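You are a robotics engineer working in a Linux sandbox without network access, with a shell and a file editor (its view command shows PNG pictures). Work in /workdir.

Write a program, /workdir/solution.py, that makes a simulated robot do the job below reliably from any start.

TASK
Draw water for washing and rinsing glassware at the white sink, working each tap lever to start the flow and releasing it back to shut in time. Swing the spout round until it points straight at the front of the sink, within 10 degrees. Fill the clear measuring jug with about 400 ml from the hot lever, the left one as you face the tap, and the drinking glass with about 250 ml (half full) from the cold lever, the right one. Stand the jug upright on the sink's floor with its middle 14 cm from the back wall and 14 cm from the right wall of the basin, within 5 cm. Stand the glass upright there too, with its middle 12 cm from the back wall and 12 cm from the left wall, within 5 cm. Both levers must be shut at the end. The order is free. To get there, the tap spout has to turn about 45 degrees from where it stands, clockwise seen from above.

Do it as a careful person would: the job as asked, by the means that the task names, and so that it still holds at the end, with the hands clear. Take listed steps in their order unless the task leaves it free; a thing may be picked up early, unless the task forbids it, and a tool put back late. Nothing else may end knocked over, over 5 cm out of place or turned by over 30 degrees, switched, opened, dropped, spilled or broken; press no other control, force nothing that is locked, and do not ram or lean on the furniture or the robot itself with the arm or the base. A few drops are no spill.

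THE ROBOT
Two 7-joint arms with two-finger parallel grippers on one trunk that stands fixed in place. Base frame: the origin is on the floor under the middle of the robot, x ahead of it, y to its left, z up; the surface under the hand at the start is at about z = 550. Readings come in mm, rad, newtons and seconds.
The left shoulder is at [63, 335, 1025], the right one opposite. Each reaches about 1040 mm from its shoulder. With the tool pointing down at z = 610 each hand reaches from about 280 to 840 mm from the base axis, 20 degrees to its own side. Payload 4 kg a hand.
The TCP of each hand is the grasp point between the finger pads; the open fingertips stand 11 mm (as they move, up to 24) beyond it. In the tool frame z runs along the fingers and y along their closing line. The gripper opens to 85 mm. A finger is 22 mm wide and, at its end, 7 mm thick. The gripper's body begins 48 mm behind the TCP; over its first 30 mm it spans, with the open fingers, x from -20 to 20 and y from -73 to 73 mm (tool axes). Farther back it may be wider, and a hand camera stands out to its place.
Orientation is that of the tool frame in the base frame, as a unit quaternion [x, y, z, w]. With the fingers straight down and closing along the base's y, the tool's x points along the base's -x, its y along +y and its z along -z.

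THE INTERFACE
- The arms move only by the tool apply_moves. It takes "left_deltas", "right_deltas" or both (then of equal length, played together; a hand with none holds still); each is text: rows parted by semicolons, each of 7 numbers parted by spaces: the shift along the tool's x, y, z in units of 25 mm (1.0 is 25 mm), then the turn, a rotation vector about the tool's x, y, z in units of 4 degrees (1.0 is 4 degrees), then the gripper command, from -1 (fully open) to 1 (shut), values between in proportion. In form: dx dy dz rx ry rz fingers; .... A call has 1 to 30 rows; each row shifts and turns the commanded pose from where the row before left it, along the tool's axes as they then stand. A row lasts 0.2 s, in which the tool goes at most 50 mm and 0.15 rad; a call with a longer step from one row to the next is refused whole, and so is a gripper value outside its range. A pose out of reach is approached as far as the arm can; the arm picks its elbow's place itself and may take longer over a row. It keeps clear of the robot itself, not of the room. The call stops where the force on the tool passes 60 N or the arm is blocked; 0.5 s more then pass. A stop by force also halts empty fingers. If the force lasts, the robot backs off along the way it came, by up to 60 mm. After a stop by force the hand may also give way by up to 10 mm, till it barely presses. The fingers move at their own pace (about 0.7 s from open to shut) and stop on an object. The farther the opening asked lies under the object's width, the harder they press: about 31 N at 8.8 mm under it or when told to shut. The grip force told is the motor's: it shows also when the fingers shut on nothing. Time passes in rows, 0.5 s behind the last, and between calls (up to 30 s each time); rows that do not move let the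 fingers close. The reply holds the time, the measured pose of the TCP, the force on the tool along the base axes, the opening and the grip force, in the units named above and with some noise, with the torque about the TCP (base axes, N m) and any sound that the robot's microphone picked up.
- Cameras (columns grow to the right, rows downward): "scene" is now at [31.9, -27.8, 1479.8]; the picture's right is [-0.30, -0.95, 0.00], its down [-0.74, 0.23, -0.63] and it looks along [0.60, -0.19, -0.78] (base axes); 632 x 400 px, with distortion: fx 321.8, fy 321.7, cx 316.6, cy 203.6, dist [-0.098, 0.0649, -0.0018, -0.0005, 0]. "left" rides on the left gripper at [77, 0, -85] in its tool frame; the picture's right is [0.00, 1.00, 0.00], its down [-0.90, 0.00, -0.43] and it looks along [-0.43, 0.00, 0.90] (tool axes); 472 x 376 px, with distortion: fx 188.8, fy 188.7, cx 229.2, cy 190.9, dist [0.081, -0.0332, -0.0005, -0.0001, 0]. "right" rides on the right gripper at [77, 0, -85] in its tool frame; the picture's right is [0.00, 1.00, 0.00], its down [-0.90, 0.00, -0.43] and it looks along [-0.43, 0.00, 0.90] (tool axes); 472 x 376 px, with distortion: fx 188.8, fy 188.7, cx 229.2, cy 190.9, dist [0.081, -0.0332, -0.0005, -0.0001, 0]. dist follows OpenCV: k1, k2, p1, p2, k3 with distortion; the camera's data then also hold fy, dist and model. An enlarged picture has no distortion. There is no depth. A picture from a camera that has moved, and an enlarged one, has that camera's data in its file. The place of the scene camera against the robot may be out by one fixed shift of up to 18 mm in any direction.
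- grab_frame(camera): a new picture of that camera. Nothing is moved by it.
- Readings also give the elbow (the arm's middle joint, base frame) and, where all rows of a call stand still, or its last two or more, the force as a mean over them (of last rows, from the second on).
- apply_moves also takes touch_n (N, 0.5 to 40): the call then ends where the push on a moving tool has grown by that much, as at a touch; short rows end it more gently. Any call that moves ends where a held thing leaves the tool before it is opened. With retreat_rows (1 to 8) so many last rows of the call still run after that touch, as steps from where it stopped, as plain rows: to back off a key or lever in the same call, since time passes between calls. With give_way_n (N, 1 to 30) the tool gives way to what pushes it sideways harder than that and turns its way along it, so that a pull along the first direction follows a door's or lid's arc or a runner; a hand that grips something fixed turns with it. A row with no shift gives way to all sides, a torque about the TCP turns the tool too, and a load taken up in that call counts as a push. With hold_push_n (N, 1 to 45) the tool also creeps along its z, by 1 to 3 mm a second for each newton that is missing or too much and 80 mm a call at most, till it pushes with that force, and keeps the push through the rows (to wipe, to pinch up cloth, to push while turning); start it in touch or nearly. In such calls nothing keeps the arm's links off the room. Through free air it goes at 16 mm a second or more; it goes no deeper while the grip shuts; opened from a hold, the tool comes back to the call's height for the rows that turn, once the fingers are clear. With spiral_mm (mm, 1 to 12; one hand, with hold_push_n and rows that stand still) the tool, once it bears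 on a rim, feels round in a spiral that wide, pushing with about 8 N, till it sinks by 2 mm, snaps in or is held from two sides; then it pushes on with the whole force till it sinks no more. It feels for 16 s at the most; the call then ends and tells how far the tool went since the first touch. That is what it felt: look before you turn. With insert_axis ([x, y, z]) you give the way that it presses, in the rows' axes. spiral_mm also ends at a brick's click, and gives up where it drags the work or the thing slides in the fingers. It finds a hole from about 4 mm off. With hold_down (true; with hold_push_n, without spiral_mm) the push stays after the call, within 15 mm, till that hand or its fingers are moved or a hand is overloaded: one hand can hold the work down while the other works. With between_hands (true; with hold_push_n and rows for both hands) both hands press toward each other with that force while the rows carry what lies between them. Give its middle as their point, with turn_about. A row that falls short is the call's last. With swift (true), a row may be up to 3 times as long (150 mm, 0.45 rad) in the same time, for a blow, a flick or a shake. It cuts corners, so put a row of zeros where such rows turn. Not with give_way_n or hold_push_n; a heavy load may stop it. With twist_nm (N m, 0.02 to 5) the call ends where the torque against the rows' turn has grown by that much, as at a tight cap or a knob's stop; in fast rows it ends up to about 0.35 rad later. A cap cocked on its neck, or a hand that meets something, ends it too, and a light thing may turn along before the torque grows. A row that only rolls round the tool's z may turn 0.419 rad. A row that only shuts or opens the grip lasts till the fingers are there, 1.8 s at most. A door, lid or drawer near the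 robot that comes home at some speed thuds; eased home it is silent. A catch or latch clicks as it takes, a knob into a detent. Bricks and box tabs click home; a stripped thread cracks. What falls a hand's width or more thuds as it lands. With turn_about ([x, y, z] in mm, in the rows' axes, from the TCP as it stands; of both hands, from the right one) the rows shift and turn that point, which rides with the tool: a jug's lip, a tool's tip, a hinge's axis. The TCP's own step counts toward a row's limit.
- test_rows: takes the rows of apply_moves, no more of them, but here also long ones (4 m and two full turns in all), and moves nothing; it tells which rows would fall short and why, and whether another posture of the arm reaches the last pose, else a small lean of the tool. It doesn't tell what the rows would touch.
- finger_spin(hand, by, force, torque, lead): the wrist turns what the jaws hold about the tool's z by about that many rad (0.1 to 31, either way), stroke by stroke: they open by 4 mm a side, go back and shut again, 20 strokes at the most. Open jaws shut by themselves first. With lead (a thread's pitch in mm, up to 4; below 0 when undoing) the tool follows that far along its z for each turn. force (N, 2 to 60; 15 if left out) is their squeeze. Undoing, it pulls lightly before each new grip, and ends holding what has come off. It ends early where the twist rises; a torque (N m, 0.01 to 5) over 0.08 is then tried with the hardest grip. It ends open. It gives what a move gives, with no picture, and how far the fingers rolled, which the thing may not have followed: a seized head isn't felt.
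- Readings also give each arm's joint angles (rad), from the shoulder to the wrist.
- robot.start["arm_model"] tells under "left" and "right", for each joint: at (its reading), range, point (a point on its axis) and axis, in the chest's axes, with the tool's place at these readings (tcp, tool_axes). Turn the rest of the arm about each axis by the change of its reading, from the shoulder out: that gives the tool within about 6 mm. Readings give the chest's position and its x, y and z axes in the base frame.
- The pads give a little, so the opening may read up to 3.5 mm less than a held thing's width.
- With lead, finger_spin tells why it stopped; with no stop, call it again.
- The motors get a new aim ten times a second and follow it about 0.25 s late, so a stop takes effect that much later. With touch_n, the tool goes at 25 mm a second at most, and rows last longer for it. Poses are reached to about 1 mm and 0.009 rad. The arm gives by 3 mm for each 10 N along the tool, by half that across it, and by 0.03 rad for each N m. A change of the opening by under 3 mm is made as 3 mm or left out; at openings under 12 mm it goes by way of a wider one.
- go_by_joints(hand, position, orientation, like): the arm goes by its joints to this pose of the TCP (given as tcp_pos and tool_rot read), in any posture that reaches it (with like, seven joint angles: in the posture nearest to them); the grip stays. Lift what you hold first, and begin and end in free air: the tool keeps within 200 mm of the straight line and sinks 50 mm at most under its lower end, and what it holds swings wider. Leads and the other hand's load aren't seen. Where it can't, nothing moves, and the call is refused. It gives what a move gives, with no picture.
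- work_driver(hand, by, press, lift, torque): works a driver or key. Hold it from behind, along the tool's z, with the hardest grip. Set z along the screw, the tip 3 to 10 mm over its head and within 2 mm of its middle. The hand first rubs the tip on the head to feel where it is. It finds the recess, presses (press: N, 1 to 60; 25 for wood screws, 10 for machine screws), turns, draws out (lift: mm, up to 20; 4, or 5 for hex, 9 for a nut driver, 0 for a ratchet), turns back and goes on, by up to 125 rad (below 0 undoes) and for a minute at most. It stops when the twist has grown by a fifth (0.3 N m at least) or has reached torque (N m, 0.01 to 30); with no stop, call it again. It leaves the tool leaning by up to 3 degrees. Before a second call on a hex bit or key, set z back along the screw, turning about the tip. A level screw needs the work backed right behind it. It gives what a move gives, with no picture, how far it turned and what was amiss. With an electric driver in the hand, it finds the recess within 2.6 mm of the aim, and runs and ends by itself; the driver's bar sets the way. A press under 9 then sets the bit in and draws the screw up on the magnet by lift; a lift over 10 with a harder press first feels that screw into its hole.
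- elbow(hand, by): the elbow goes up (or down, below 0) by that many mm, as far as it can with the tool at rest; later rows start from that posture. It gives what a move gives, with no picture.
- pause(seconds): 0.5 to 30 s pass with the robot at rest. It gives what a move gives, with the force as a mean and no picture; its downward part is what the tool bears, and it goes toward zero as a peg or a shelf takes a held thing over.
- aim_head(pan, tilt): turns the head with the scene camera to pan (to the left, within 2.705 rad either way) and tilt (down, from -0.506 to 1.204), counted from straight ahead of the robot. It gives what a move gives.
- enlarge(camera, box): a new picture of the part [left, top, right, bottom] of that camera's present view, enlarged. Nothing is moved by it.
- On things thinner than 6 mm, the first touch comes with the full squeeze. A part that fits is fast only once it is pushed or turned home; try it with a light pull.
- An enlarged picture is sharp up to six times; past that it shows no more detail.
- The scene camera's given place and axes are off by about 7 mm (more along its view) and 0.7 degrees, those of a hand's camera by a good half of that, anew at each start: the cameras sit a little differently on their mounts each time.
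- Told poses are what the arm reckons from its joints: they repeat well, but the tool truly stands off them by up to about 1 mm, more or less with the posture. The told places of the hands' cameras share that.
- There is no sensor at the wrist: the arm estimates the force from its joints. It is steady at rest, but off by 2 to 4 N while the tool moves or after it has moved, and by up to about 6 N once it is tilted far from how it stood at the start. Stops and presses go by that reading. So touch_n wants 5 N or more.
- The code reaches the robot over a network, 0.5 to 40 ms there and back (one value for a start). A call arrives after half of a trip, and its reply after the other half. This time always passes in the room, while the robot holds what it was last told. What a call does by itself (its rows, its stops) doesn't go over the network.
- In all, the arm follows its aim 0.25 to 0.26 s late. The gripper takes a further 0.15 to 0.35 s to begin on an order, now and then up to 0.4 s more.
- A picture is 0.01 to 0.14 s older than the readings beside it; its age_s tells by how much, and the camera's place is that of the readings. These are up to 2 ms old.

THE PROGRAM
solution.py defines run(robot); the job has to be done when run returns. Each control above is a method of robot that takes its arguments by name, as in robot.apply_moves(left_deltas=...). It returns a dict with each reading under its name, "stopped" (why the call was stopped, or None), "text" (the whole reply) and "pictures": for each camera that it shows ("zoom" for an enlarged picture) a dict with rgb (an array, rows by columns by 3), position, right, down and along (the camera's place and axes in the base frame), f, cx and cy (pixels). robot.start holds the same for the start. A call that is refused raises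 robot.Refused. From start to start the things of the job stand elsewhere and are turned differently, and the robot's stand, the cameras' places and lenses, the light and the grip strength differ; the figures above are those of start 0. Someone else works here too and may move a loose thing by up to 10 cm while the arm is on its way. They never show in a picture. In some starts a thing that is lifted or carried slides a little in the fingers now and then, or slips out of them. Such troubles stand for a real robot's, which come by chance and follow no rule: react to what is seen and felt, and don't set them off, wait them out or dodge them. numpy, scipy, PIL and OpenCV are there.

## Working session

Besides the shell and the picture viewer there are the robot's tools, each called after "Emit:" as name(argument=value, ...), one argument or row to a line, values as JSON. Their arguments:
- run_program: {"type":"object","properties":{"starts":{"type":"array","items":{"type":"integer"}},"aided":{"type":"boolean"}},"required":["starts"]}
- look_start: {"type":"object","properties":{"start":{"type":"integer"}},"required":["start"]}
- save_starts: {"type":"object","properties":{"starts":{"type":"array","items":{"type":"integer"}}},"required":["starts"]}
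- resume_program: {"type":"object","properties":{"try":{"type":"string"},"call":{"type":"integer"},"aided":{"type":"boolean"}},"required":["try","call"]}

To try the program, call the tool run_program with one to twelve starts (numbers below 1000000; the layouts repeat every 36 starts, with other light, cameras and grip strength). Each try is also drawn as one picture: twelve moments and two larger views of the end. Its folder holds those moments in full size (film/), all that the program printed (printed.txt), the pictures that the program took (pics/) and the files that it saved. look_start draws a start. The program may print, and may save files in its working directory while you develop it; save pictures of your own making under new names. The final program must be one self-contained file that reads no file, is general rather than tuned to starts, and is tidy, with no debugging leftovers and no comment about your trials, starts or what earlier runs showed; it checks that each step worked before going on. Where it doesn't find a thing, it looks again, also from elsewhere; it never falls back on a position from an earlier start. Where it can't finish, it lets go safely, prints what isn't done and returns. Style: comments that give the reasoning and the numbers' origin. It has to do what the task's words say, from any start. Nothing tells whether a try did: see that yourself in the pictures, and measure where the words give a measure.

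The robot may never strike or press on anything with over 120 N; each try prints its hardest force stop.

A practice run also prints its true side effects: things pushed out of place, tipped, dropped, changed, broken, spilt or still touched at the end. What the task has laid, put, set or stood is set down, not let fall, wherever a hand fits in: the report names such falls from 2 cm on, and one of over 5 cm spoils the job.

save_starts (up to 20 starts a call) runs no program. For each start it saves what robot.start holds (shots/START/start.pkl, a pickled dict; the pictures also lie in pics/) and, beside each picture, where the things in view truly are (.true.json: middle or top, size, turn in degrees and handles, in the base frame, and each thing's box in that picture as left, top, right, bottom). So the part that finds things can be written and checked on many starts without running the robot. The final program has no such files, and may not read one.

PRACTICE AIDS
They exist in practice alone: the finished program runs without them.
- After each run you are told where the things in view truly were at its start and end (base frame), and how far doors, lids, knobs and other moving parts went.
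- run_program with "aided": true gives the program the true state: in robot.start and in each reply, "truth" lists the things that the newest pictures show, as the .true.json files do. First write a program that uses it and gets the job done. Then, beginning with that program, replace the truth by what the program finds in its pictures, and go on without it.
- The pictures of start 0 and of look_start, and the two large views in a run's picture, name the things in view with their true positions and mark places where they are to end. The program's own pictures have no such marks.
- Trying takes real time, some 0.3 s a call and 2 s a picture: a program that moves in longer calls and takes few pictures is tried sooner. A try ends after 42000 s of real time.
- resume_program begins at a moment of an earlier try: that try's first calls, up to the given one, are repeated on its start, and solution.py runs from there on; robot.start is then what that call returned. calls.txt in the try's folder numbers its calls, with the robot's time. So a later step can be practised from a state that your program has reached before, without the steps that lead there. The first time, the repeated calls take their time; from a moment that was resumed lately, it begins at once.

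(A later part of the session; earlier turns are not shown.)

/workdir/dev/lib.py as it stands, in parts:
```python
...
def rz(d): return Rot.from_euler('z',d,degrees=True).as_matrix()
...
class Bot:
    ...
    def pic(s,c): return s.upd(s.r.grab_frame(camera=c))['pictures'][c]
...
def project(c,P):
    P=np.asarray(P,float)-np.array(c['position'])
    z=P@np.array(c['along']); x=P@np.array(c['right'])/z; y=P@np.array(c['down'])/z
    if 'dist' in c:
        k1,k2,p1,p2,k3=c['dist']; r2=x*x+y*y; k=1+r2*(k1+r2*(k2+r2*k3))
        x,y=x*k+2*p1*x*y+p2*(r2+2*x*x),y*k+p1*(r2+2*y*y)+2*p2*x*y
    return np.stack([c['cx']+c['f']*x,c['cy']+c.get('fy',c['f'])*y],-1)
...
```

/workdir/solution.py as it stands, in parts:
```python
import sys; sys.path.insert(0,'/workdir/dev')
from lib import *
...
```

View /tmp/m.png

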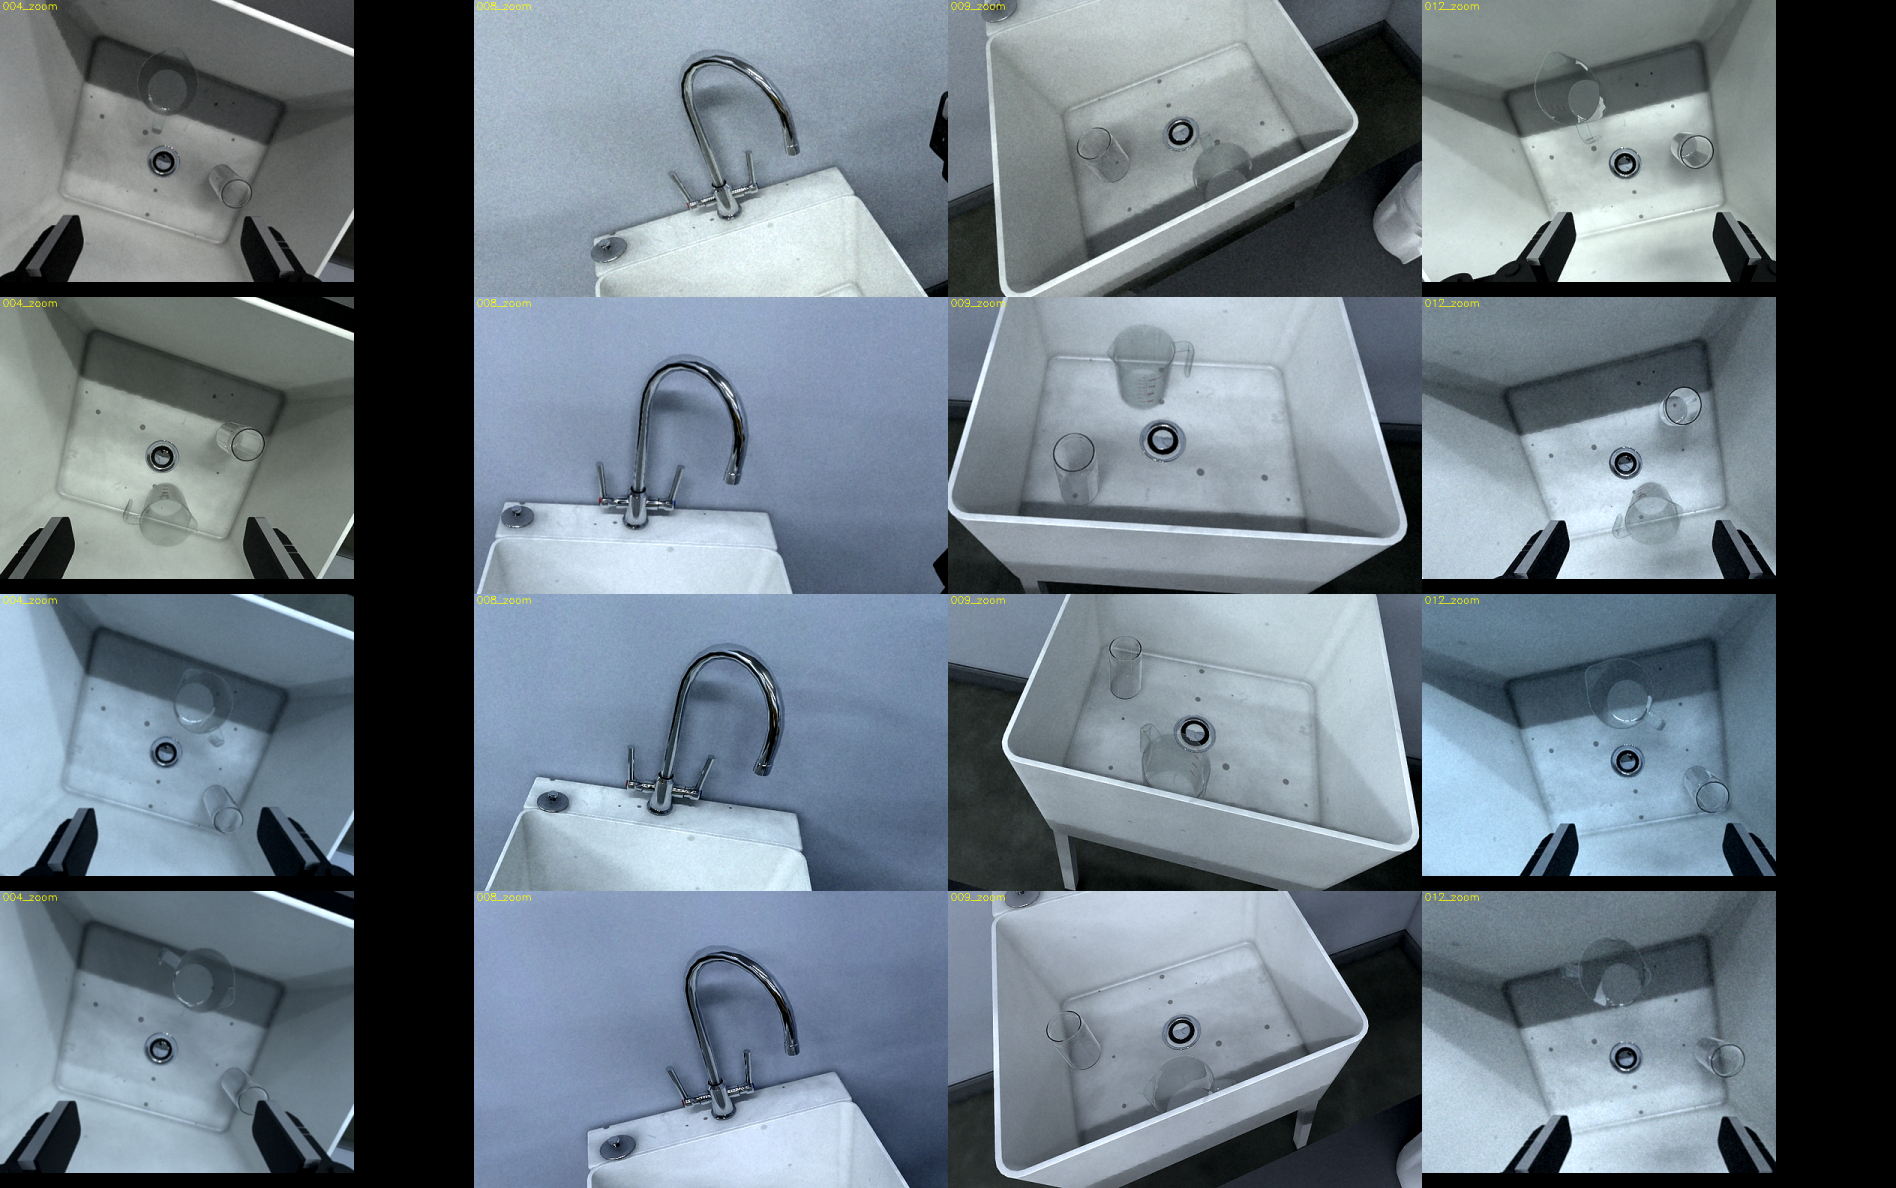

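```bash
cd /workdir; cat >> dev/lib.py <<'E'
def shot(s):
    d=pickle.load(open(f'/workdir/shots/{s}/start.pkl','rb')); th={}
    for c in ['scene','left','right']:
        for t in json.load(open(f'/workdir/shots/{s}/pics/000_{c}.true.json'))['things']: th.setdefault(t['name'],t)
    return d,th
def sinkof(th):
    t=th['utility sink inside']; return np.array([t['top'][0],t['top'][1],0.]),t['yaw']+90
def samp(im,uv):
    sh=uv.shape[:-1]; uv=uv.reshape(-1,2).astype(np.float32); n=len(uv); pad=(-n)%1024
    uv=np.vstack([uv,np.zeros((pad,2),np.float32)]).reshape(-1,1024,2)
    return cv2.remap(im,uv,None,cv2.INTER_LINEAR,borderMode=cv2.BORDER_CONSTANT,borderValue=0).ravel()[:n].reshape(sh)
E
cat > dev/geo.py <<'E'
import sys; sys.path.insert(0,'/workdir/dev')
from lib import *
from scipy.ndimage import maximum_filter
zs=np.arange(820,880,1.)
edges={'front':(lambda a,t,z:(-a,t*200,z),np.arange(215,275,1.)),'left':(lambda a,t,z:(t*180,a,z),np.arange(245,305,1.)),'right':(lambda a,t,z:(t*180,-a,z),np.arange(245,305,1.)),'back':(lambda a,t,z:(a,t*220,z),np.arange(220,380,1.)),
'deckL':(lambda a,t,z:(300+t*40,a,z),np.arange(255,305,1.)),'deckR':(lambda a,t,z:(300+t*40,-a,z),np.arange(255,305,1.))}
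acc={k:0 for k in edges}
for s in range(36):
    d,th=shot(s);O,yaw=sinkof(th);S=rz(yaw)
    for n,c in d['pictures'].items():
        g=np.log(cv2.GaussianBlur(c['rgb'].astype(np.float32).mean(2),(0,0),0.7)+10)
        for k,(f,a) in edges.items():
            A,Z,T=np.meshgrid(a,zs,np.linspace(-1,1,20),indexing='ij')
            P=np.stack(np.broadcast_arrays(*f(A,T,Z)),-1)@S.T+O
            P2=np.stack(np.broadcast_arrays(*f(A+2,T,Z)),-1)@S.T+O
            P3=np.stack(np.broadcast_arrays(*f(A,T+.01,Z)),-1)@S.T+O
            uv=project(c,P);t=project(c,P3)-uv;t/=np.linalg.norm(t,axis=-1,keepdims=True);nn=np.stack([-t[...,1],t[...,0]],-1)
            nn*=np.sign((nn*(project(c,P2)-uv)).sum(-1,keepdims=True))
            a1,a2=samp(g,uv-nn),samp(g,uv+nn)
            v=np.where((a1>2)&(a2>2),np.clip(a1-a2,-.3,.3),0).mean(-1)
            acc[k]=acc[k]+v
for k,(f,a) in edges.items():
    for sg in (1,-1):
        M=sg*acc[k]/108; pk=np.argwhere((M==maximum_filter(M,9))&(M>0.4*M.max()))
        print(k,sg,[(a[i],zs[j],round(float(M[i,j]),3)) for i,j in sorted(pk,key=lambda x:-M[x[0],x[1]])[:3]])
E
python3 dev/geo.py | sed 's/np.float64//g'
python3 - <<'E'
import sys; sys.path.insert(0,'/workdir/dev')
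from lib import *
d=pickle.load(open('runs/007_start41/data.pkl','rb'));c=d['tap'];O,yaw=sinkof(d['truth'])
# warp onto the spout plane and lever plane
out=[]
for dirv,r0,r1 in((rz(45)@[-1,0,0],-60,240),(np.array([0,-1,0]),-130,130)):
    r,z=np.meshgrid(np.arange(r0,r1,.5),np.arange(1260,830,-.5))
    P=O+[302,0,0]+r[...,None]*dirv+z[...,None]*np.array([0,0,1])
    uv=project(c,P).astype(np.float32); im=cv2.remap(c['rgb'][...,::-1].copy(),uv,None,cv2.INTER_CUBIC); im=cv2.convertScaleAbs(im,alpha=2)
    for zz in range(850,1260,50): cv2.line(im,(0,(1260-zz)*2),(1000,(1260-zz)*2),(0,255,0),1); cv2.putText(im,str(zz),(0,(1260-zz)*2),0,.4,(0,255,255))
    for rr in range(-100,240,50): cv2.line(im,((rr-r0)*2,0),((rr-r0)*2,1000),(0,255,0),1); cv2.putText(im,str(rr),((rr-r0)*2,12),0,.4,(0,255,255))
    out.append(im)
cv2.imwrite('/tmp/m.png',np.hstack(out))
E
```

```text
front 1 [((248.0), (862.0), 0.113), ((249.0), (854.0), 0.111), ((253.0), (829.0), 0.101)]
front -1 [((236.0), (872.0), 0.102), ((217.0), (820.0), 0.044), ((223.0), (836.0), 0.042)]
left 1 [((279.0), (862.0), 0.099), ((293.0), (820.0), 0.056)]
left -1 [((267.0), (863.0), 0.097), ((278.0), (821.0), 0.049)]
right 1 [((280.0), (861.0), 0.165), ((289.0), (833.0), 0.101)]
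right -1 [((265.0), (862.0), 0.009), ((301.0), (878.0), 0.008), ((270.0), (849.0), 0.008)]
back 1 [((335.0), (869.0), 0.059), ((344.0), (862.0), 0.059), ((379.0), (834.0), 0.058)]
back -1 [((376.0), (866.0), 0.014)]
deckL 1 [((279.0), (852.0), 0.037), ((287.0), (822.0), 0.026)]
deckL -1 [((255.0), (854.0), 0.026), ((255.0), (835.0), 0.022)]
deckR 1 [((280.0), (854.0), 0.109)]
deckR -1 [((301.0), (858.0), 0.016), ((304.0), (872.0), 0.013)]
```

View /tmp/m.png

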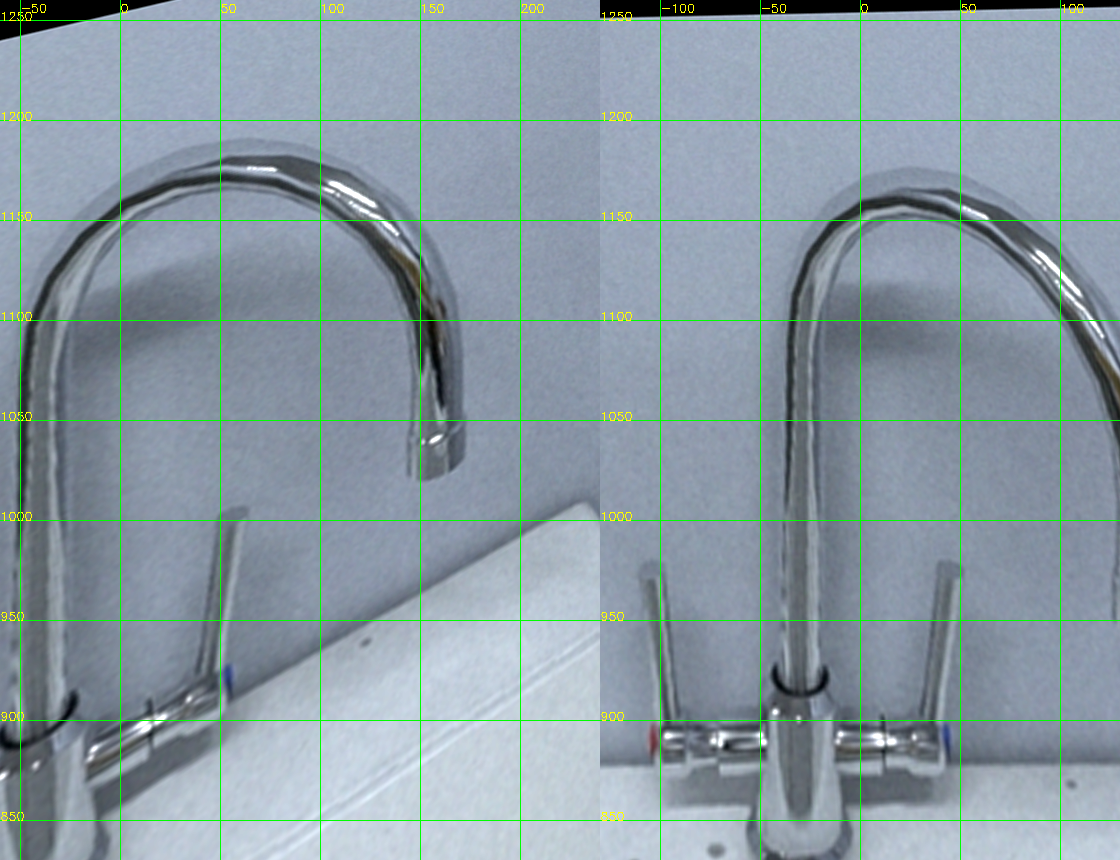

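```bash
cd /workdir; python3 - <<'E'
import sys; sys.path.insert(0,'/workdir/dev')
from lib import *
# mean finger picture over all starts, warped to one ideal camera through the plane of the finger tips
acc=[]
for s in range(36):
    d,th=shot(s)
    for h in('left','right'):
        c=d['pictures'][h];p=np.array(d[h+'_tcp_pos']);R=Rot.from_quat(d[h+'_tool_rot']).as_matrix()
        if s<6: print(s,h,R.T@(c['position']-p),R.T@c['along'],c['f'],c['cx'],c['cy'],c['dist'][:2],c['rgb'].shape, d['pictures']['scene']['f'])
out=[]
for s,h in((0,'left'),(14,'left'),(5,'right'),(16,'right')):
    d,th=shot(s);c=d['pictures'][h];p=np.array(d[h+'_tcp_pos']);R=Rot.from_quat(d[h+'_tool_rot']).as_matrix()
    im=cv2.resize(cv2.convertScaleAbs(c['rgb'][...,::-1],alpha=2.5),None,fx=3,fy=3,interpolation=cv2.INTER_CUBIC)
    for sg in(1,-1):
        for a,b in(((-11,42.5,11),(11,42.5,11)),((11,42.5,11),(11,49.5,11)),((-11,42.5,11),(-11,42.5,-26)),((11,49.5,11),(11,49.5,-26)),((11,42.5,11),(11,42.5,-26))):
            uv=project(c,np.array([a,b])*[1,sg,1]@R.T+p)*3+1
            cv2.line(im,tuple(uv[0].astype(int)),tuple(uv[1].astype(int)),(0,0,255),1)
    out.append(im[570:990,270:1140])
cv2.imwrite('/tmp/m.png',np.vstack([np.hstack(out[:2]),np.hstack(out[2:])]))
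E
```

```text
0 left [ 76.7   0.6 -85.3] [-0.43  0.    0.9 ] 188.8 229.2 190.9 [ 0.08 -0.03] (376, 472, 3) 321.8
0 right [ 76.3   -0.15 -85.1 ] [-0.43 -0.    0.9 ] 188.8 229.2 190.9 [ 0.08 -0.03] (376, 472, 3) 321.8
1 left [ 77.3   0.  -84.9] [-0.43 -0.    0.9 ] 188.8 229.2 190.9 [ 0.08 -0.03] (376, 472, 3) 308.0
1 right [ 76.4    0.43 -84.4 ] [-0.43  0.    0.9 ] 188.8 229.2 190.9 [ 0.08 -0.03] (376, 472, 3) 308.0
2 left [ 78.1  -0.2 -83.9] [-0.43  0.    0.9 ] 188.8 229.2 190.9 [ 0.08 -0.03] (376, 472, 3) 259.8
2 right [ 77.33  -0.21 -84.75] [-0.43  0.    0.9 ] 188.8 229.2 190.9 [ 0.08 -0.03] (376, 472, 3) 259.8
3 left [ 77.   -0.6 -84.8] [-0.43 -0.    0.9 ] 188.8 229.2 190.9 [ 0.08 -0.03] (376, 472, 3) 319.2
3 right [ 77.33   0.1  -84.75] [-0.43  0.    0.9 ] 188.8 229.2 190.9 [ 0.08 -0.03] (376, 472, 3) 319.2
4 left [ 77.5  -0.4 -85.2] [-0.43  0.    0.9 ] 188.8 229.2 190.9 [ 0.08 -0.03] (376, 472, 3) 333.7
4 right [ 76.1    0.85 -82.6 ] [-0.43 -0.    0.9 ] 188.8 229.2 190.9 [ 0.08 -0.03] (376, 472, 3) 333.7
5 left [ 76.4    0.62 -85.1 ] [-0.43 -0.    0.9 ] 188.8 229.2 190.9 [ 0.08 -0.03] (376, 472, 3) 313.3
5 right [ 76.8   -0.85 -84.6 ] [-0.43 -0.    0.9 ] 188.8 229.2 190.9 [ 0.08 -0.03] (376, 472, 3) 313.3
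```

View /tmp/m.png

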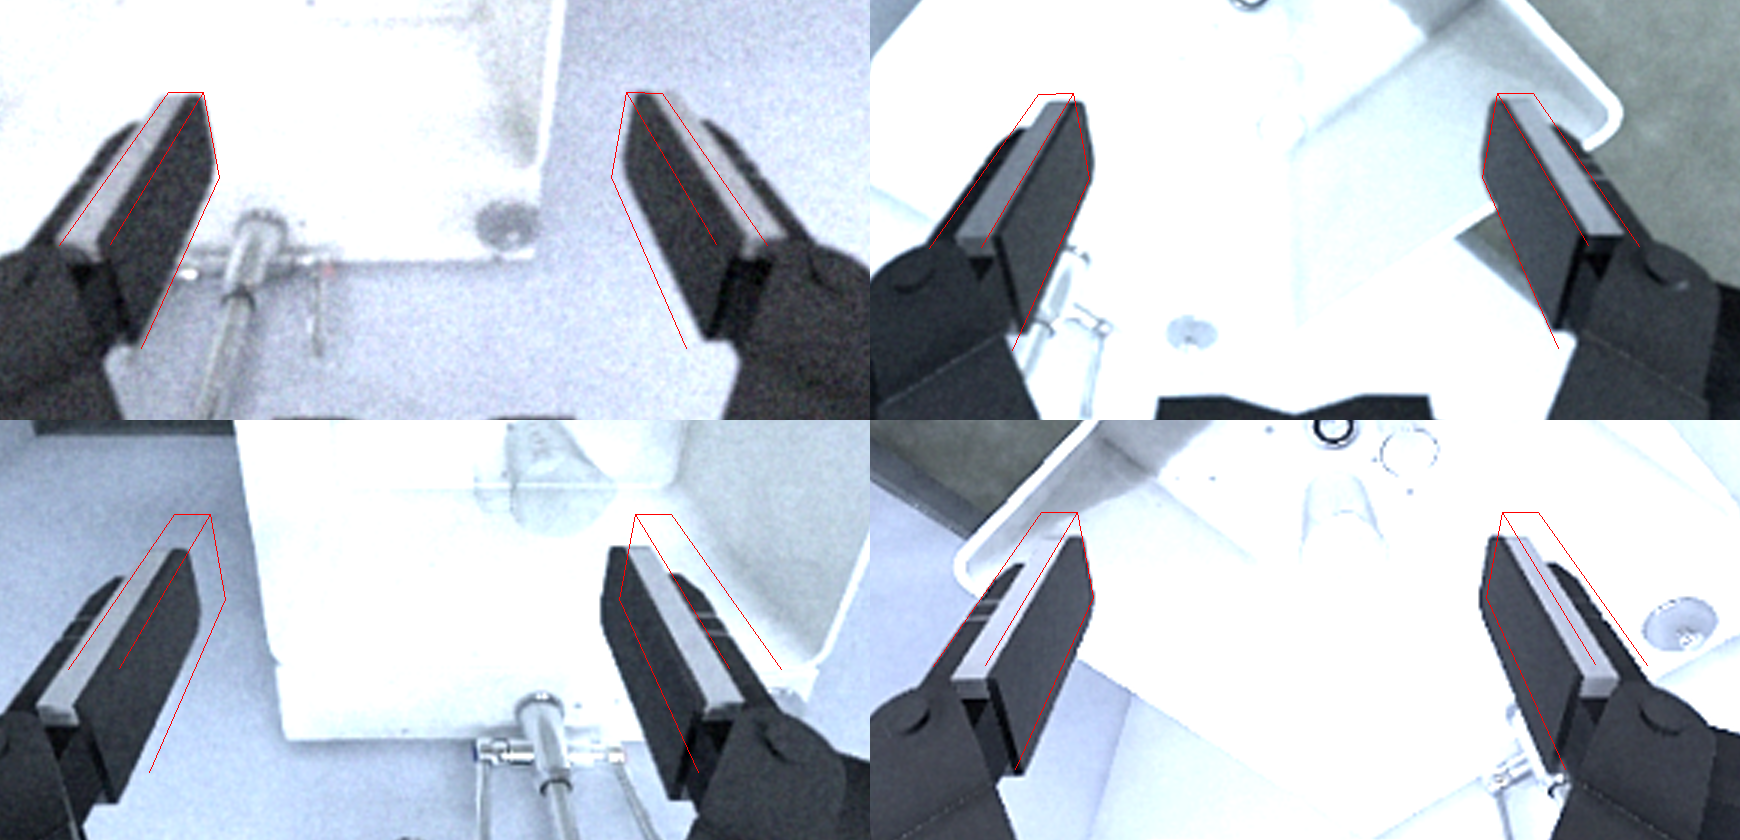

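```bash
cd /workdir; cat > dev/see.py <<'E'
import numpy as np, cv2
from scipy.spatial.transform import Rotation
UP=np.array([0.,0.,1.])
def unit(v): return v/(np.linalg.norm(v,axis=-1,keepdims=True)+1e-9)
def turn(v,yaw):
    """v turned about the vertical by yaw degrees (broadcasts)."""
    c,s=np.cos(np.radians(yaw)),np.sin(np.radians(yaw))
    x,y=c*v[...,0]-s*v[...,1],s*v[...,0]+c*v[...,1]
    return np.stack([x,y,np.broadcast_to(v[...,2],x.shape)],-1)
def stroke(corners,piece,radius=0.):
    """rows: middle, run, radius"""
    corners=np.array(corners,float); rows=[]
    for a,b in zip(corners,corners[1:]):
        n=max(1,round(np.linalg.norm(b-a)/piece))
        rows+=[np.r_[a+(b-a)*(i+.5)/n,(b-a)/n,radius] for i in range(n)]
    return np.array(rows)
def tube(corners,piece,radius): return np.vstack([stroke(corners,piece,r) for r in(radius,-radius)])
def arc(r,z,a0=0,a1=360,n=32,cx=0,cy=0):
    a=np.radians(np.linspace(a0,a1,n+1)); return np.c_[cx+r*np.cos(a),cy+r*np.sin(a),a*0+z]
def placed(outline,x,y,yaw):
    x,y,yaw=[np.reshape(v,(-1,1)) for v in np.broadcast_arrays(x,y,yaw)]
    return turn(outline[:,:3],yaw)+np.stack([x,y,0*x],-1),turn(outline[:,3:6],yaw),outline[:,6]
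ND=12
def edge_evidence(grey,sa=1.0,sl=3.5,c=1.0):
    y,x=np.mgrid[-9:10,-9:10].astype(np.float32); E=[]
    for a in np.arange(ND)*np.pi/ND:
        along,across=x*np.cos(a)+y*np.sin(a),y*np.cos(a)-x*np.sin(a)
        bell=np.exp(-along**2/(2*sl**2)-across**2/(2*sa**2))
        ridge=bell*(across**2-(bell*across**2).sum()/bell.sum())
        parts=[cv2.filter2D(grey,-1,k) for k in(bell*across,ridge)]
        E.append(np.hypot(*[p/(np.median(np.abs(p))+1e-6) for p in parts]))
    E=np.array(E); E/=np.median(E)
    E/=cv2.GaussianBlur(E.mean(0),(0,0),3)+c
    return (E-E.mean(0).mean()).astype(np.float32)
class View:
    def __init__(self,pic,shift=0.,shrink=1,**kw):
        self.eye=np.array(pic['position'])+shift; self.axes=np.array([pic[k] for k in('right','down','along')])
        self.f=np.array([pic['f'],pic.get('fy',pic['f'])])/shrink; self.c=(np.array([pic['cx'],pic['cy']])+.5)/shrink-.5
        self.dist=pic.get('dist'); g=pic['rgb'].astype(np.float32).mean(2)
        if shrink>1: g=cv2.resize(g,None,fx=1/shrink,fy=1/shrink,interpolation=cv2.INTER_AREA)
        self.h,self.w=g.shape; self.grey=g
        self.E=edge_evidence(np.sqrt(g+4),**kw).reshape(-1,self.w)
    def pixels(self,P):
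        q=((P-self.eye)@self.axes.T).astype(np.float32); xy=q[...,:2]/np.maximum(q[...,2:],1)
        if self.dist is not None:
            r2=np.minimum((xy**2).sum(-1,keepdims=True),2.6); xy=xy*(1+r2*(self.dist[0]+r2*self.dist[1]))
        return xy*self.f.astype(np.float32)+self.c.astype(np.float32)
    def each(self,P,T,r):
        if np.any(r): P=P+r[:,None]*unit(np.cross(T,P-self.eye))
        a,b=self.pixels(P-T/2),self.pixels(P+T/2); m,d=(a+b)/2,b-a
        k=np.rint(np.arctan2(d[...,1],d[...,0])*(ND/np.pi))%ND
        ok=(m[...,0]>2)&(m[...,0]<self.w-3)&(m[...,1]>2)&(m[...,1]<self.h-3)
        return cv2.remap(self.E,m[...,0],(m[...,1]+k*self.h).astype(np.float32),cv2.INTER_LINEAR)*ok,P,np.hypot(d[...,0],d[...,1])
    def support(self,P,T,r): return self.each(P,T,r)[0].mean(-1)
def grid(*axes): return np.stack(np.meshgrid(*axes,indexing='ij'),-1).reshape(-1,len(axes))
def chunked(score,G): return np.concatenate([score(G[i:i+2000]) for i in range(0,len(G),2000)])
def best_fit(score,centre,span,step,rounds=3):
    step=np.array(step,float)
    G=centre+grid(*[np.arange(-round(s/d),round(s/d)+1)*d for s,d in zip(span,step)])
    for _ in range(rounds+1):
        v=chunked(score,G); best=G[v.argmax()]; step=step/2
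        G=best+grid(*[np.arange(-2,3)*d for d in step])
    return best,v.max()
def rim(hu,hv,r,z):
    return np.vstack([stroke([(hu-r,s*hv,z),(r-hu,s*hv,z)],25) for s in(1,-1)]+[stroke([(-hu,hv-r,z),(-hu,r-hv,z)],25)]+[stroke(arc(r,z,90*k,90*k+90,3,r-hu,s*(hv-r)),25) for k,s in((1,1),(2,-1))])
SINK=np.vstack([rim(248,280,40,862),rim(236,268,28,862),stroke([(255,280,860),(346,280,860),(346,-280,860),(255,-280,860)],25)])
PADS=np.vstack([stroke(np.array(c)*[1,s,1],3) for s in(1,-1) for c in([(-11,42.5,-24),(-11,42.5,11),(11,42.5,11),(11,49.5,11)],[(11,43.5,9),(11,43.5,-26)],[(11,49.5,9),(11,49.5,-24)])])
def calib(pic,p,R,pads=PADS):
    v=View(pic)
    return best_fit(lambda G:v.support((pads[:,:3]-G[:,None])@R.T+p,pads[:,3:6]@R.T,pads[:,6]),np.zeros(3),[10]*3,[1]*3,2)
E
cat > dev/t1.py <<'E'
import sys,time; sys.path.insert(0,'/workdir/dev')
from lib import *
from see import *
import see
A=[];B=[];SH=[]
for s in range(36):
    d,th=shot(s);O,yaw=sinkof(th); t0=time.time(); T=np.r_[O[:2],yaw]
    v=View(d['pictures']['scene'],shrink=3)
    c,sc=best_fit(lambda G:v.support(*placed(SINK,*G.T)),np.array([550.,0,0]),[250,330,66],[12,12,3])
    vs=[];vr=[];o=''
    for h in('left','right'):
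        p=np.array(d[h+'_tcp_pos']);R=Rot.from_quat(d[h+'_tool_rot']).as_matrix()
        sh,q=calib(d['pictures'][h],p,R); o+=' %s %.1f'%(sh,q); SH.append(sh)
        vs.append(View(d['pictures'][h],R@sh)); vr.append(View(d['pictures'][h]))
    f,q=best_fit(lambda G:sum(v.support(*placed(SINK,*G.T)) for v in vs),c,[48,48,4],[3,3,1])
    g,q2=best_fit(lambda G:sum(v.support(*placed(SINK,*G.T)) for v in vr),c,[48,48,4],[3,3,1])
    A.append(f-T);B.append(g-T)
    print(s,c-T,'%.2f'%sc,f-T,'%.2f'%q,g-T,'%.2f'%q2,o,'%.1fs'%(time.time()-t0))
print(np.mean(A,0),np.std(A,0),np.mean(B,0),np.std(B,0),np.mean(SH,0),np.std(SH,0))
E
python3 dev/t1.py
```

```text
Traceback (most recent call last):
  File "/workdir/dev/t1.py", line 9, in <module>
    c,sc=best_fit(lambda G:v.support(*placed(SINK,*G.T)),np.array([550.,0,0]),[250,330,66],[12,12,3])
         ~~~~~~~~^^^^^^^^^^^^^^^^^^^^^^^^^^^^^^^^^^^^^^^^^^^^^^^^^^^^^^^^^^^^^^^^^^^^^^^^^^^^^^^^^^^^
  File "/workdir/dev/see.py", line 61, in best_fit
    v=chunked(score,G); best=G[v.argmax()]; step=step/2
  File "/workdir/dev/see.py", line 56, in chunked
    def chunked(score,G): return np.concatenate([score(G[i:i+2000]) for i in range(0,len(G),2000)])
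                                                 ~~~~~^^^^^^^^^^^^^
  File "/workdir/dev/t1.py", line 9, in <lambda>
    c,sc=best_fit(lambda G:v.support(*placed(SINK,*G.T)),np.array([550.,0,0]),[250,330,66],[12,12,3])
                           ~~~~~~~~~^^^^^^^^^^^^^^^^^^^^
  File "/workdir/dev/see.py", line 54, in support
    def support(self,P,T,r): return self.each(P,T,r)[0].mean(-1)
                                    ~~~~~~~~~^^^^^^^
  File "/workdir/dev/see.py", line 53, in each
    return cv2.remap(self.E,m[...,0],(m[...,1]+k*self.h).astype(np.float32),cv2.INTER_LINEAR)*ok,P,np.hypot(d[...,0],d[...,1])
           ~~~~~~~~~^^^^^^^^^^^^^^^^^^^^^^^^^^^^^^^^^^^^^^^^^^^^^^^^^^^^^^^^^^^^^^^^^^^^^^^^^
cv2.error: OpenCV(4.12.0) /io/opencv/modules/imgproc/src/imgwarp.cpp:1821: error: (-215:Assertion failed) ((map1.type() == CV_32FC2 || map1.type() == CV_16SC2) && map2.empty()) || (map1.type() == CV_32FC1 && map2.type() == CV_32FC1) in function 'remap'
```

```bash
cd /workdir; sed -i 's/self.E,m\[...,0\],/self.E,m[...,0].astype(np.float32),/' dev/see.py; python3 dev/t1.py
```

```text
0 [  6.5  -13.     1.12] 2.83 [ 1.25 -1.38  0.25] 3.72 [-5.12 -1.38  0.12] 3.56  [-3.5 -1.   3. ] 2.0 [3.25 1.25 4.  ] 2.7 5.3s
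1 [21.    8.    0.38] 2.85 [-1.12  0.88  0.12] 3.81 [ 0.38  3.5  -0.12] 3.47  [ 0.75 -1.75  0.5 ] 2.5 [-1.5   0.   -1.75] 2.7 4.9s
2 [12.  4.  0.] 2.97 [2.62 1.75 0.38] 3.87 [1.5  2.5  0.38] 3.72  [-6.25  1.75  0.25] 2.8 [ 0.5  -1.25  3.  ] 2.6 5.1s
3 [18.5  -6.    0.38] 2.75 [-1.75 -2.25  0.12] 3.75 [-4.    0.75  0.38] 3.38  [-3.75 -1.75  3.  ] 2.3 [-1.5  -4.25 -1.75] 2.1 5.0s
4 [12.5  -4.5   0.38] 3.47 [ 0.5  -2.25 -0.25] 3.44 [-2.88 -1.88 -0.12] 3.39  [ 0.5  -1.    6.75] 2.5 [ 6.   -0.75 -8.  ] 2.5 5.4s
5 [-4.5  -1.    0.38] 2.47 [0.75 0.12 0.12] 4.10 [ 1.88 -2.5   0.25] 3.84  [ 1.   -2.5   2.25] 2.8 [4.25 4.75 2.75] 2.7 5.6s
6 [-4.5  -5.    0.38] 3.01 [-1.88 -0.5   0.25] 3.84 [ 1.5  -2.    0.38] 3.63  [ 4.   -1.25 -5.  ] 2.2 [ 3.    1.   -1.25] 2.5 5.3s
7 [17. -9.  0.] 3.05 [ 0.88 -3.38 -0.25] 4.17 [-2.12  0.   -0.25] 4.03  [-2.5  -3.5   5.25] 2.9 [-2.5 -3.5  3.5] 2.3 5.3s
8 [-13.    -4.5   -0.38] 2.86 [-0.62 -1.12 -0.12] 3.80 [-3.25 -0.38 -0.12] 3.46  [-2.  1.  7.] 2.8 [ 9.25  2.75 -5.75] 2.7 5.2s
9 [ 9.5  -6.    0.38] 2.55 [ 2.75 -1.12 -0.12] 4.13 [ 3.12 -1.88 -0.12] 3.92  [-0.5   0.   -4.25] 2.6 [0.75 2.5  2.75] 2.5 5.4s
10 [17.   1.5  0. ] 3.23 [1.25 0.75 0.12] 3.61 [-0.62  6.    0.  ] 3.50  [-3.  -3.5  4. ] 2.4 [-1.25 -4.5  -7.  ] 2.6 5.1s
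11 [-1.  3.  0.] 3.01 [ 0.12 -0.75  0.12] 3.13 [-10.75   0.38   0.  ] 3.07  [-5.25 -1.5   3.  ] 2.2 [-3.    1.25  5.25] 2.4 5.3s
12 [ 18.5 -22.    0. ] 3.06 [-2.88  2.    0.25] 3.39 [6.88 4.62 0.25] 3.28  [ 3.25 -1.75  6.5 ] 2.8 [-3.5  -1.75  4.75] 2.1 5.3s
13 [ 11.   -10.5   -0.38] 3.13 [ 0.5  -0.75  0.12] 3.93 [-1.   -4.88  0.38] 3.47  [-5.25  4.    6.25] 2.8 [-1.25  2.5  -0.5 ] 2.4 5.2s
14 [-11.5   -6.     0.38] 2.58 [ 1.62 -6.38 -0.25] 3.90 [ 0.88 -6.38 -0.25] 3.86  [ 2.   -0.5  -2.25] 2.4 [-1.    2.    2.75] 2.4 5.0s
15 [13.   -9.    0.75] 2.62 [-0.12 -1.88  0.  ] 3.58 [-1.62 -3.75  0.  ] 3.49  [-4.    2.25  0.25] 2.2 [ 2.25  0.25 -2.25] 2.2 5.0s
16 [-25.  -19.5   0. ] 2.15 [-1.75  0.38  0.12] 4.31 [ 3.5  -0.38  0.12] 4.35  [ 3.25 -3.    2.5 ] 2.0 [ 5.25  0.75 -1.5 ] 3.0 5.2s
17 [13.5  -3.5   0.38] 2.90 [ 0.38 -2.38  0.  ] 3.93 [ 0.38 -2.    0.  ] 3.96  [-0.25  1.    0.75] 2.5 [ 0.25 -1.75 -0.25] 2.3 5.1s
18 [ 5.   -6.    1.12] 2.98 [ 2.   -3.    0.12] 3.96 [-5.5  -0.38  0.25] 3.69  [ 1.75 -2.    2.75] 2.5 [-5.5  -0.75  4.25] 2.4 5.2s
19 [-12.    19.5    1.12] 2.71 [-1.12  0.75  0.  ] 3.48 [-4.5   1.12  0.  ] 3.29  [1.5  2.25 4.25] 2.1 [-4.25 -3.    3.75] 2.8 5.1s
20 [  9.5 -18.    0. ] 2.95 [-1.38 -1.12  0.38] 3.36 [-10.    1.5   0. ] 3.20  [-5.75  0.5   1.  ] 2.6 [ 1.5 -1.   9. ] 2.5 5.1s
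21 [ 1.5  -3.    1.12] 3.14 [ 2.25 -5.62 -0.25] 3.76 [ 4.5  -3.75 -0.12] 3.54  [ 5.25  1.75 -3.  ] 2.5 [-0.5   0.25  5.25] 2.4 5.0s
22 [ 23.  -11.5   0. ] 2.83 [-0.25  2.   -0.12] 3.04 [ 2.    1.25 -0.12] 2.99  [ 3.75  0.   -5.5 ] 2.2 [-1.5   0.75  0.  ] 2.0 5.1s
23 [ 5.    3.   -0.38] 2.69 [-0.25  1.5   0.12] 3.84 [-2.12  3.    0.75] 3.52  [-0.75 -3.5   7.5 ] 2.8 [ 0.25 -3.   -2.75] 2.4 5.1s
24 [ 6.5  11.5   0.75] 1.91 [-1.38 -7.25 -1.12] 3.40 [ -2.12 -11.    -1.12] 3.16  [-1.25  0.25  6.5 ] 2.2 [-2.    6.75  7.25] 2.7 5.0s
25 [25.5   4.5   0.75] 2.76 [0.   0.38 0.25] 3.38 [-0.75 -4.88  0.38] 3.45  [-0.5   5.25  2.5 ] 2.7 [-4.    3.    7.25] 2.3 5.0s
26 [  2.   -13.     0.38] 2.74 [-0.25  0.12  0.12] 3.65 [-4.    0.88  0.12] 3.89  [-2.  -2.   1.5] 2.8 [-5.   -0.25  2.  ] 2.5 4.8s
27 [ 11.   -15.     0.75] 2.47 [ 1.62 -1.12  0.25] 3.95 [-3.62  3.    0.38] 3.99  [-4.75 -2.75 -0.5 ] 2.6 [-6.   -3.25  1.75] 2.3 4.8s
28 [  7.5  -13.     0.38] 2.83 [1.88 0.88 0.12] 3.65 [-4.5   0.5  -0.25] 3.54  [-4.  -1.   5.5] 2.8 [ 1.25 -1.75  3.5 ] 2.3 4.7s
29 [-8.5  1.   0. ] 2.96 [ 1.25 -2.75  0.  ] 4.33 [ 3.88  1.38 -0.12] 3.63  [ 3.   -0.75 -4.  ] 2.9 [-1.25 -4.5  -0.25] 2.7 4.7s
30 [ 9.   -7.   -0.38] 2.89 [-1.5   2.    0.25] 3.34 [-1.88  2.    0.12] 3.06  [ 2.    0.25 -1.  ] 2.2 [-5.25  1.5   4.75] 2.1 4.6s
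31 [ 15.5  -22.5   -0.38] 3.04 [ 0.5  -1.12  0.25] 3.97 [3.88 1.88 0.  ] 3.90  [ 4. -4.  0.] 2.5 [0.25 0.   2.25] 2.7 4.6s
32 [ 4.5  -1.5   0.38] 2.70 [1.12 0.   0.25] 3.76 [ 0.   -1.88  0.25] 3.79  [-0.5   3.25  5.25] 2.7 [-1.   -0.5   2.75] 2.6 4.5s
33 [ 14.   -11.5    0.38] 2.70 [ 1.62 -1.   -0.12] 3.58 [ 0.12 -3.62  0.12] 3.83  [-2.25  1.5  -3.25] 2.7 [1.5  1.   4.75] 2.6 4.6s
34 [-13.   -0.5   0. ] 3.01 [3.88 0.25 0.25] 3.22 [ 5.   -5.38  0.12] 2.93  [ 2.25 -0.5  10.  ] 2.3 [ 1.5  4.  -1. ] 1.9 4.6s
35 [27.5  6.5  0. ] 2.80 [ 0.5  -1.38  0.25] 3.99 [-2.12 -5.12  0.  ] 3.09  [-1.25  3.5   6.  ] 2.7 [ 1.  -2.   0.5] 2.4 4.5s
[ 0.36 -0.97  0.06] [1.5  2.18 0.27] [-0.92 -0.81  0.06] [3.84 3.41 0.3 ] [-0.43 -0.17  1.79] [3.23 2.44 3.86]
```

```bash
cd /workdir; cat > dev/t2.py <<'E'
import sys,time,glob; sys.path.insert(0,'/workdir/dev')
from lib import *
from see import *
D=[]
for f in sorted(glob.glob('runs/007*/data.pkl')):
    d=pickle.load(open(f,'rb'));O,yaw=sinkof(d['truth']);st=d['start']
    sh={}
    for h in('left','right'):
        p=np.array(st[h+'_tcp_pos']);R=Rot.from_quat(st[h+'_tool_rot']).as_matrix()
        s_,q=calib(st['pictures'][h],p,R); c=st['pictures'][h]; A=np.array([c[k] for k in('right','down','along')]); sh[h]=A@R@s_
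    def V(k,h):
        c=d[k]; A=np.array([c[k] for k in('right','down','along')]); return View(c,A.T@sh[h])
    v=View(d['s']);P,T,r=placed(SINK,O[0],O[1],yaw)
    s_,q=best_fit(lambda G:v.support(P-G[:,None],T,r),np.zeros(3),[48]*3,[4]*3)
    D.append(dict(f=f,truth=d['truth'],O=O,yaw=yaw,views=[V('r0z','right'),V('l0z','left'),View(d['sz'],s_)],tap=View(d['tap'],s_)))
    print(f,s_,q)
pickle.dump(D,open('/tmp/D.pkl','wb'))
E
python3 dev/t2.py
cat > dev/t3.py <<'E'
import sys,time,glob; sys.path.insert(0,'/workdir/dev')
from lib import *
from see import *
from scipy.optimize import minimize
D=pickle.load(open('/tmp/D.pkl','rb'))
def jug(p):
    r1,r0,lip,a,hl,hz,zt,off=p
    rimpts=np.vstack([[[-lip,0,695],[-lip+4,9,695]],arc(r1,695,180-a,-180+a,26),[[-lip+4,-9,695],[-lip,0,695]]])
    side=np.vstack([np.r_[0,0,z,0,0,12,s*(r0+(r1-r0)*(z-550)/145)] for z in np.arange(560,690,12) for s in(1,-1)])
    hd=np.vstack([stroke([(r1,s*10,zt),(hl-12,s*10,zt),(hl-4,s*10,zt-10),(hl,s*10,hz)],10) for s in(1,-1)])
    o=np.vstack([stroke(rimpts,12),stroke(arc(r0,551,n=24),30),side,hd]); o[:,0]-=off; return o
def glass(p):
    r1,r0,z1,z0=p
    side=np.vstack([np.r_[0,0,z,0,0,12,s*(r0+(r1-r0)*(z-550)/145)] for z in np.arange(560,690,12) for s in(1,-1)])
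    return np.vstack([stroke(arc(r1,z1,n=20),30),stroke(arc(r0,z0,n=20),30),side])
def tap(p,ang=45):
    R,zc,zo,r=p
    a=np.radians(np.linspace(0,180,17)); line=np.vstack([[0,0,945],np.c_[-R+R*np.cos(a),0*a,zc+R*np.sin(a)],[-2*R,0,zo]])
    o=np.vstack([tube(turn(line,ang),15,r),stroke(turn(arc(13,zo,100,260,4,-2*R,0),0)@rz(ang).T,30)]+[tube([(0,s*65,922),(0,s*75,990)],12,6.5) for s in(1,-1)]+[tube([(0,s*22,910),(0,s*70,910)],12,11) for s in(1,-1)]+[stroke([(0,s*68,990),(0,s*82,990)],15) for s in(1,-1)]); o[:,0]+=302; return o
def fit(name,model,p0,steps):
    p=np.array(p0,float)
    for it in range(3):
        o=model(p); items=[]
        for d in D:
            if name=='tap': x,y,yaw=d['O'][0],d['O'][1],d['yaw']; vs=[d['tap']]
            else: t=d['truth'][name];x,y,yaw=t['centre'][0],t['centre'][1],t['yaw']; vs=d['views']
            for v in vs:
                if name=='tap':
                    P,T,r=placed(o,x,y,yaw); g,q=best_fit(lambda G:v.support(P+(G@v.axes[:2])[:,None],T,r),np.zeros(2),[12,12],[1,1],1); v.eye=v.eye-g@v.axes[:2]; items.append((v,x,y,yaw,q,g))
                else:
                    g,q=best_fit(lambda G:v.support(*placed(o,G[:,0],G[:,1],yaw)),np.array([x,y]),[10,10],[1,1],1); items.append((v,g[0],g[1],yaw,q,rz(-yaw)[:2,:2]@(g-[x,y])))
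        print(name,p,np.mean([i[4] for i in items]),'resid',np.median([i[5] for i in items],0),np.std([i[5] for i in items],0))
        for k,s in enumerate(steps):
            if not s: continue
            c=p[k]+np.arange(-8,9)*s; sc=[]
            for x in c:
                pp=p.copy();pp[k]=x;o=model(pp);sc.append(sum(v.support(*placed(o,a,b,w))[0] for v,a,b,w,*_ in items))
            p[k]=c[np.argmax(sc)]
    return p,items
pj,ij=fit('measuring jug',jug,[60,50,73,50,99,600,688,13],[.5,.5,1,2,1,3,1,0])
pg,ig=fit('drinking glass',glass,[35,34,698,551],[.4,.4,1,1])
pt,it=fit('tap',tap,[95,1120,1063,11],[.5,1.5,1.5,.3])
print(pj,pg,pt)
def draw(v,o,x,y,yaw,half):
    P,T,r=placed(o,x,y,yaw); e,P,_=v.each(P,T,r); uv=v.pixels(P)[0]; g=v.grey; 
    c=uv.mean(0); M=np.array([[150/half,0,150-c[0]*150/half],[0,150/half,150-c[1]*150/half]]); g=cv2.warpAffine(g,M,(300,300),flags=cv2.INTER_CUBIC,borderMode=cv2.BORDER_REPLICATE)
    lo,hi=np.percentile(g,[2,98]); im=cv2.cvtColor(np.clip((g-lo)*255/(hi-lo),0,255).astype(np.uint8),cv2.COLOR_GRAY2BGR)
    for (a,b),ee in zip(uv@M[:,:2].T+M[:,2],e[0]): cv2.circle(im,(int(a+.5),int(b+.5)),1,(0,255,0) if ee>.5 else (0,0,255),-1)
    return im
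rows=[np.hstack([draw(v,jug(pj),x,y,w,75) for v,x,y,w,*_ in ij[k:k+6]]) for k in(0,6)]
rows.append(np.hstack([draw(v,glass(pg),x,y,w,55) for v,x,y,w,*_ in ig[:3]]+[draw(v,tap(pt),x,y,w,130) for v,x,y,w,*_ in it[:3]]))
cv2.imwrite('/tmp/m.png',np.vstack(rows))
E
python3 dev/t3.py
```

```text
runs/007_start36/data.pkl [  2.  -10.   -1.5] 2.0799556
runs/007_start37/data.pkl [ 11.5 -17.5  -6.5] 2.2226613
runs/007_start41/data.pkl [ -1.5 -27.   17. ] 2.2935472
runs/007_start50/data.pkl [  1.    9.5 -20. ] 2.3904254
runs/007_start51/data.pkl [ 4. 12.  0.] 2.5257947
runs/007_start52/data.pkl [ -0.5 -10.  -13. ] 2.3299334
runs/007_start60/data.pkl [-13.   -3.5  -9. ] 2.9076118
runs/007_start66/data.pkl [13.  -5.   5.5] 2.6630936
measuring jug [ 60.  50.  73.  50.  99. 600. 688.  13.] 1.1881832 resid [-3.07 -0.16] [2.99 3.26]
measuring jug [ 59.5  50.   72.   48.   98.  624.  687.   13. ] 1.2361592 resid [-2.51 -0.05] [2.76 3.14]
measuring jug [ 59.  50.  72.  48.  95. 633. 687.  13.] 1.276687 resid [-2.01 -0.56] [2.73 2.92]
drinking glass [ 35.  34. 698. 551.] 2.1208994 resid [-0.33 -0.29] [3.05 2.77]
drinking glass [ 33.   34.8 695.  553. ] 2.5121362 resid [-0.17  0.01] [2.99 2.51]
drinking glass [ 32.6  35.2 695.  554. ] 2.5492244 resid [-0.58  0.14] [2.76 2.5 ]
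tap [  95. 1120. 1063.   11.] 1.4097289 resid [1.25 1.75] [2.4  4.08]
tap [  95.  1118.5 1063.     8.6] 1.6841861 resid [0. 3.] [2.05 3.27]
tap [  95.  1118.5 1067.5    8. ] 1.7531476 resid [-0.5   0.25] [0.61 1.  ]
[ 59.  50.  72.  48.  95. 633. 687.  13.] [ 32.6  35.6 695.  555. ] [  95.  1118.5 1067.5    7.7]
```

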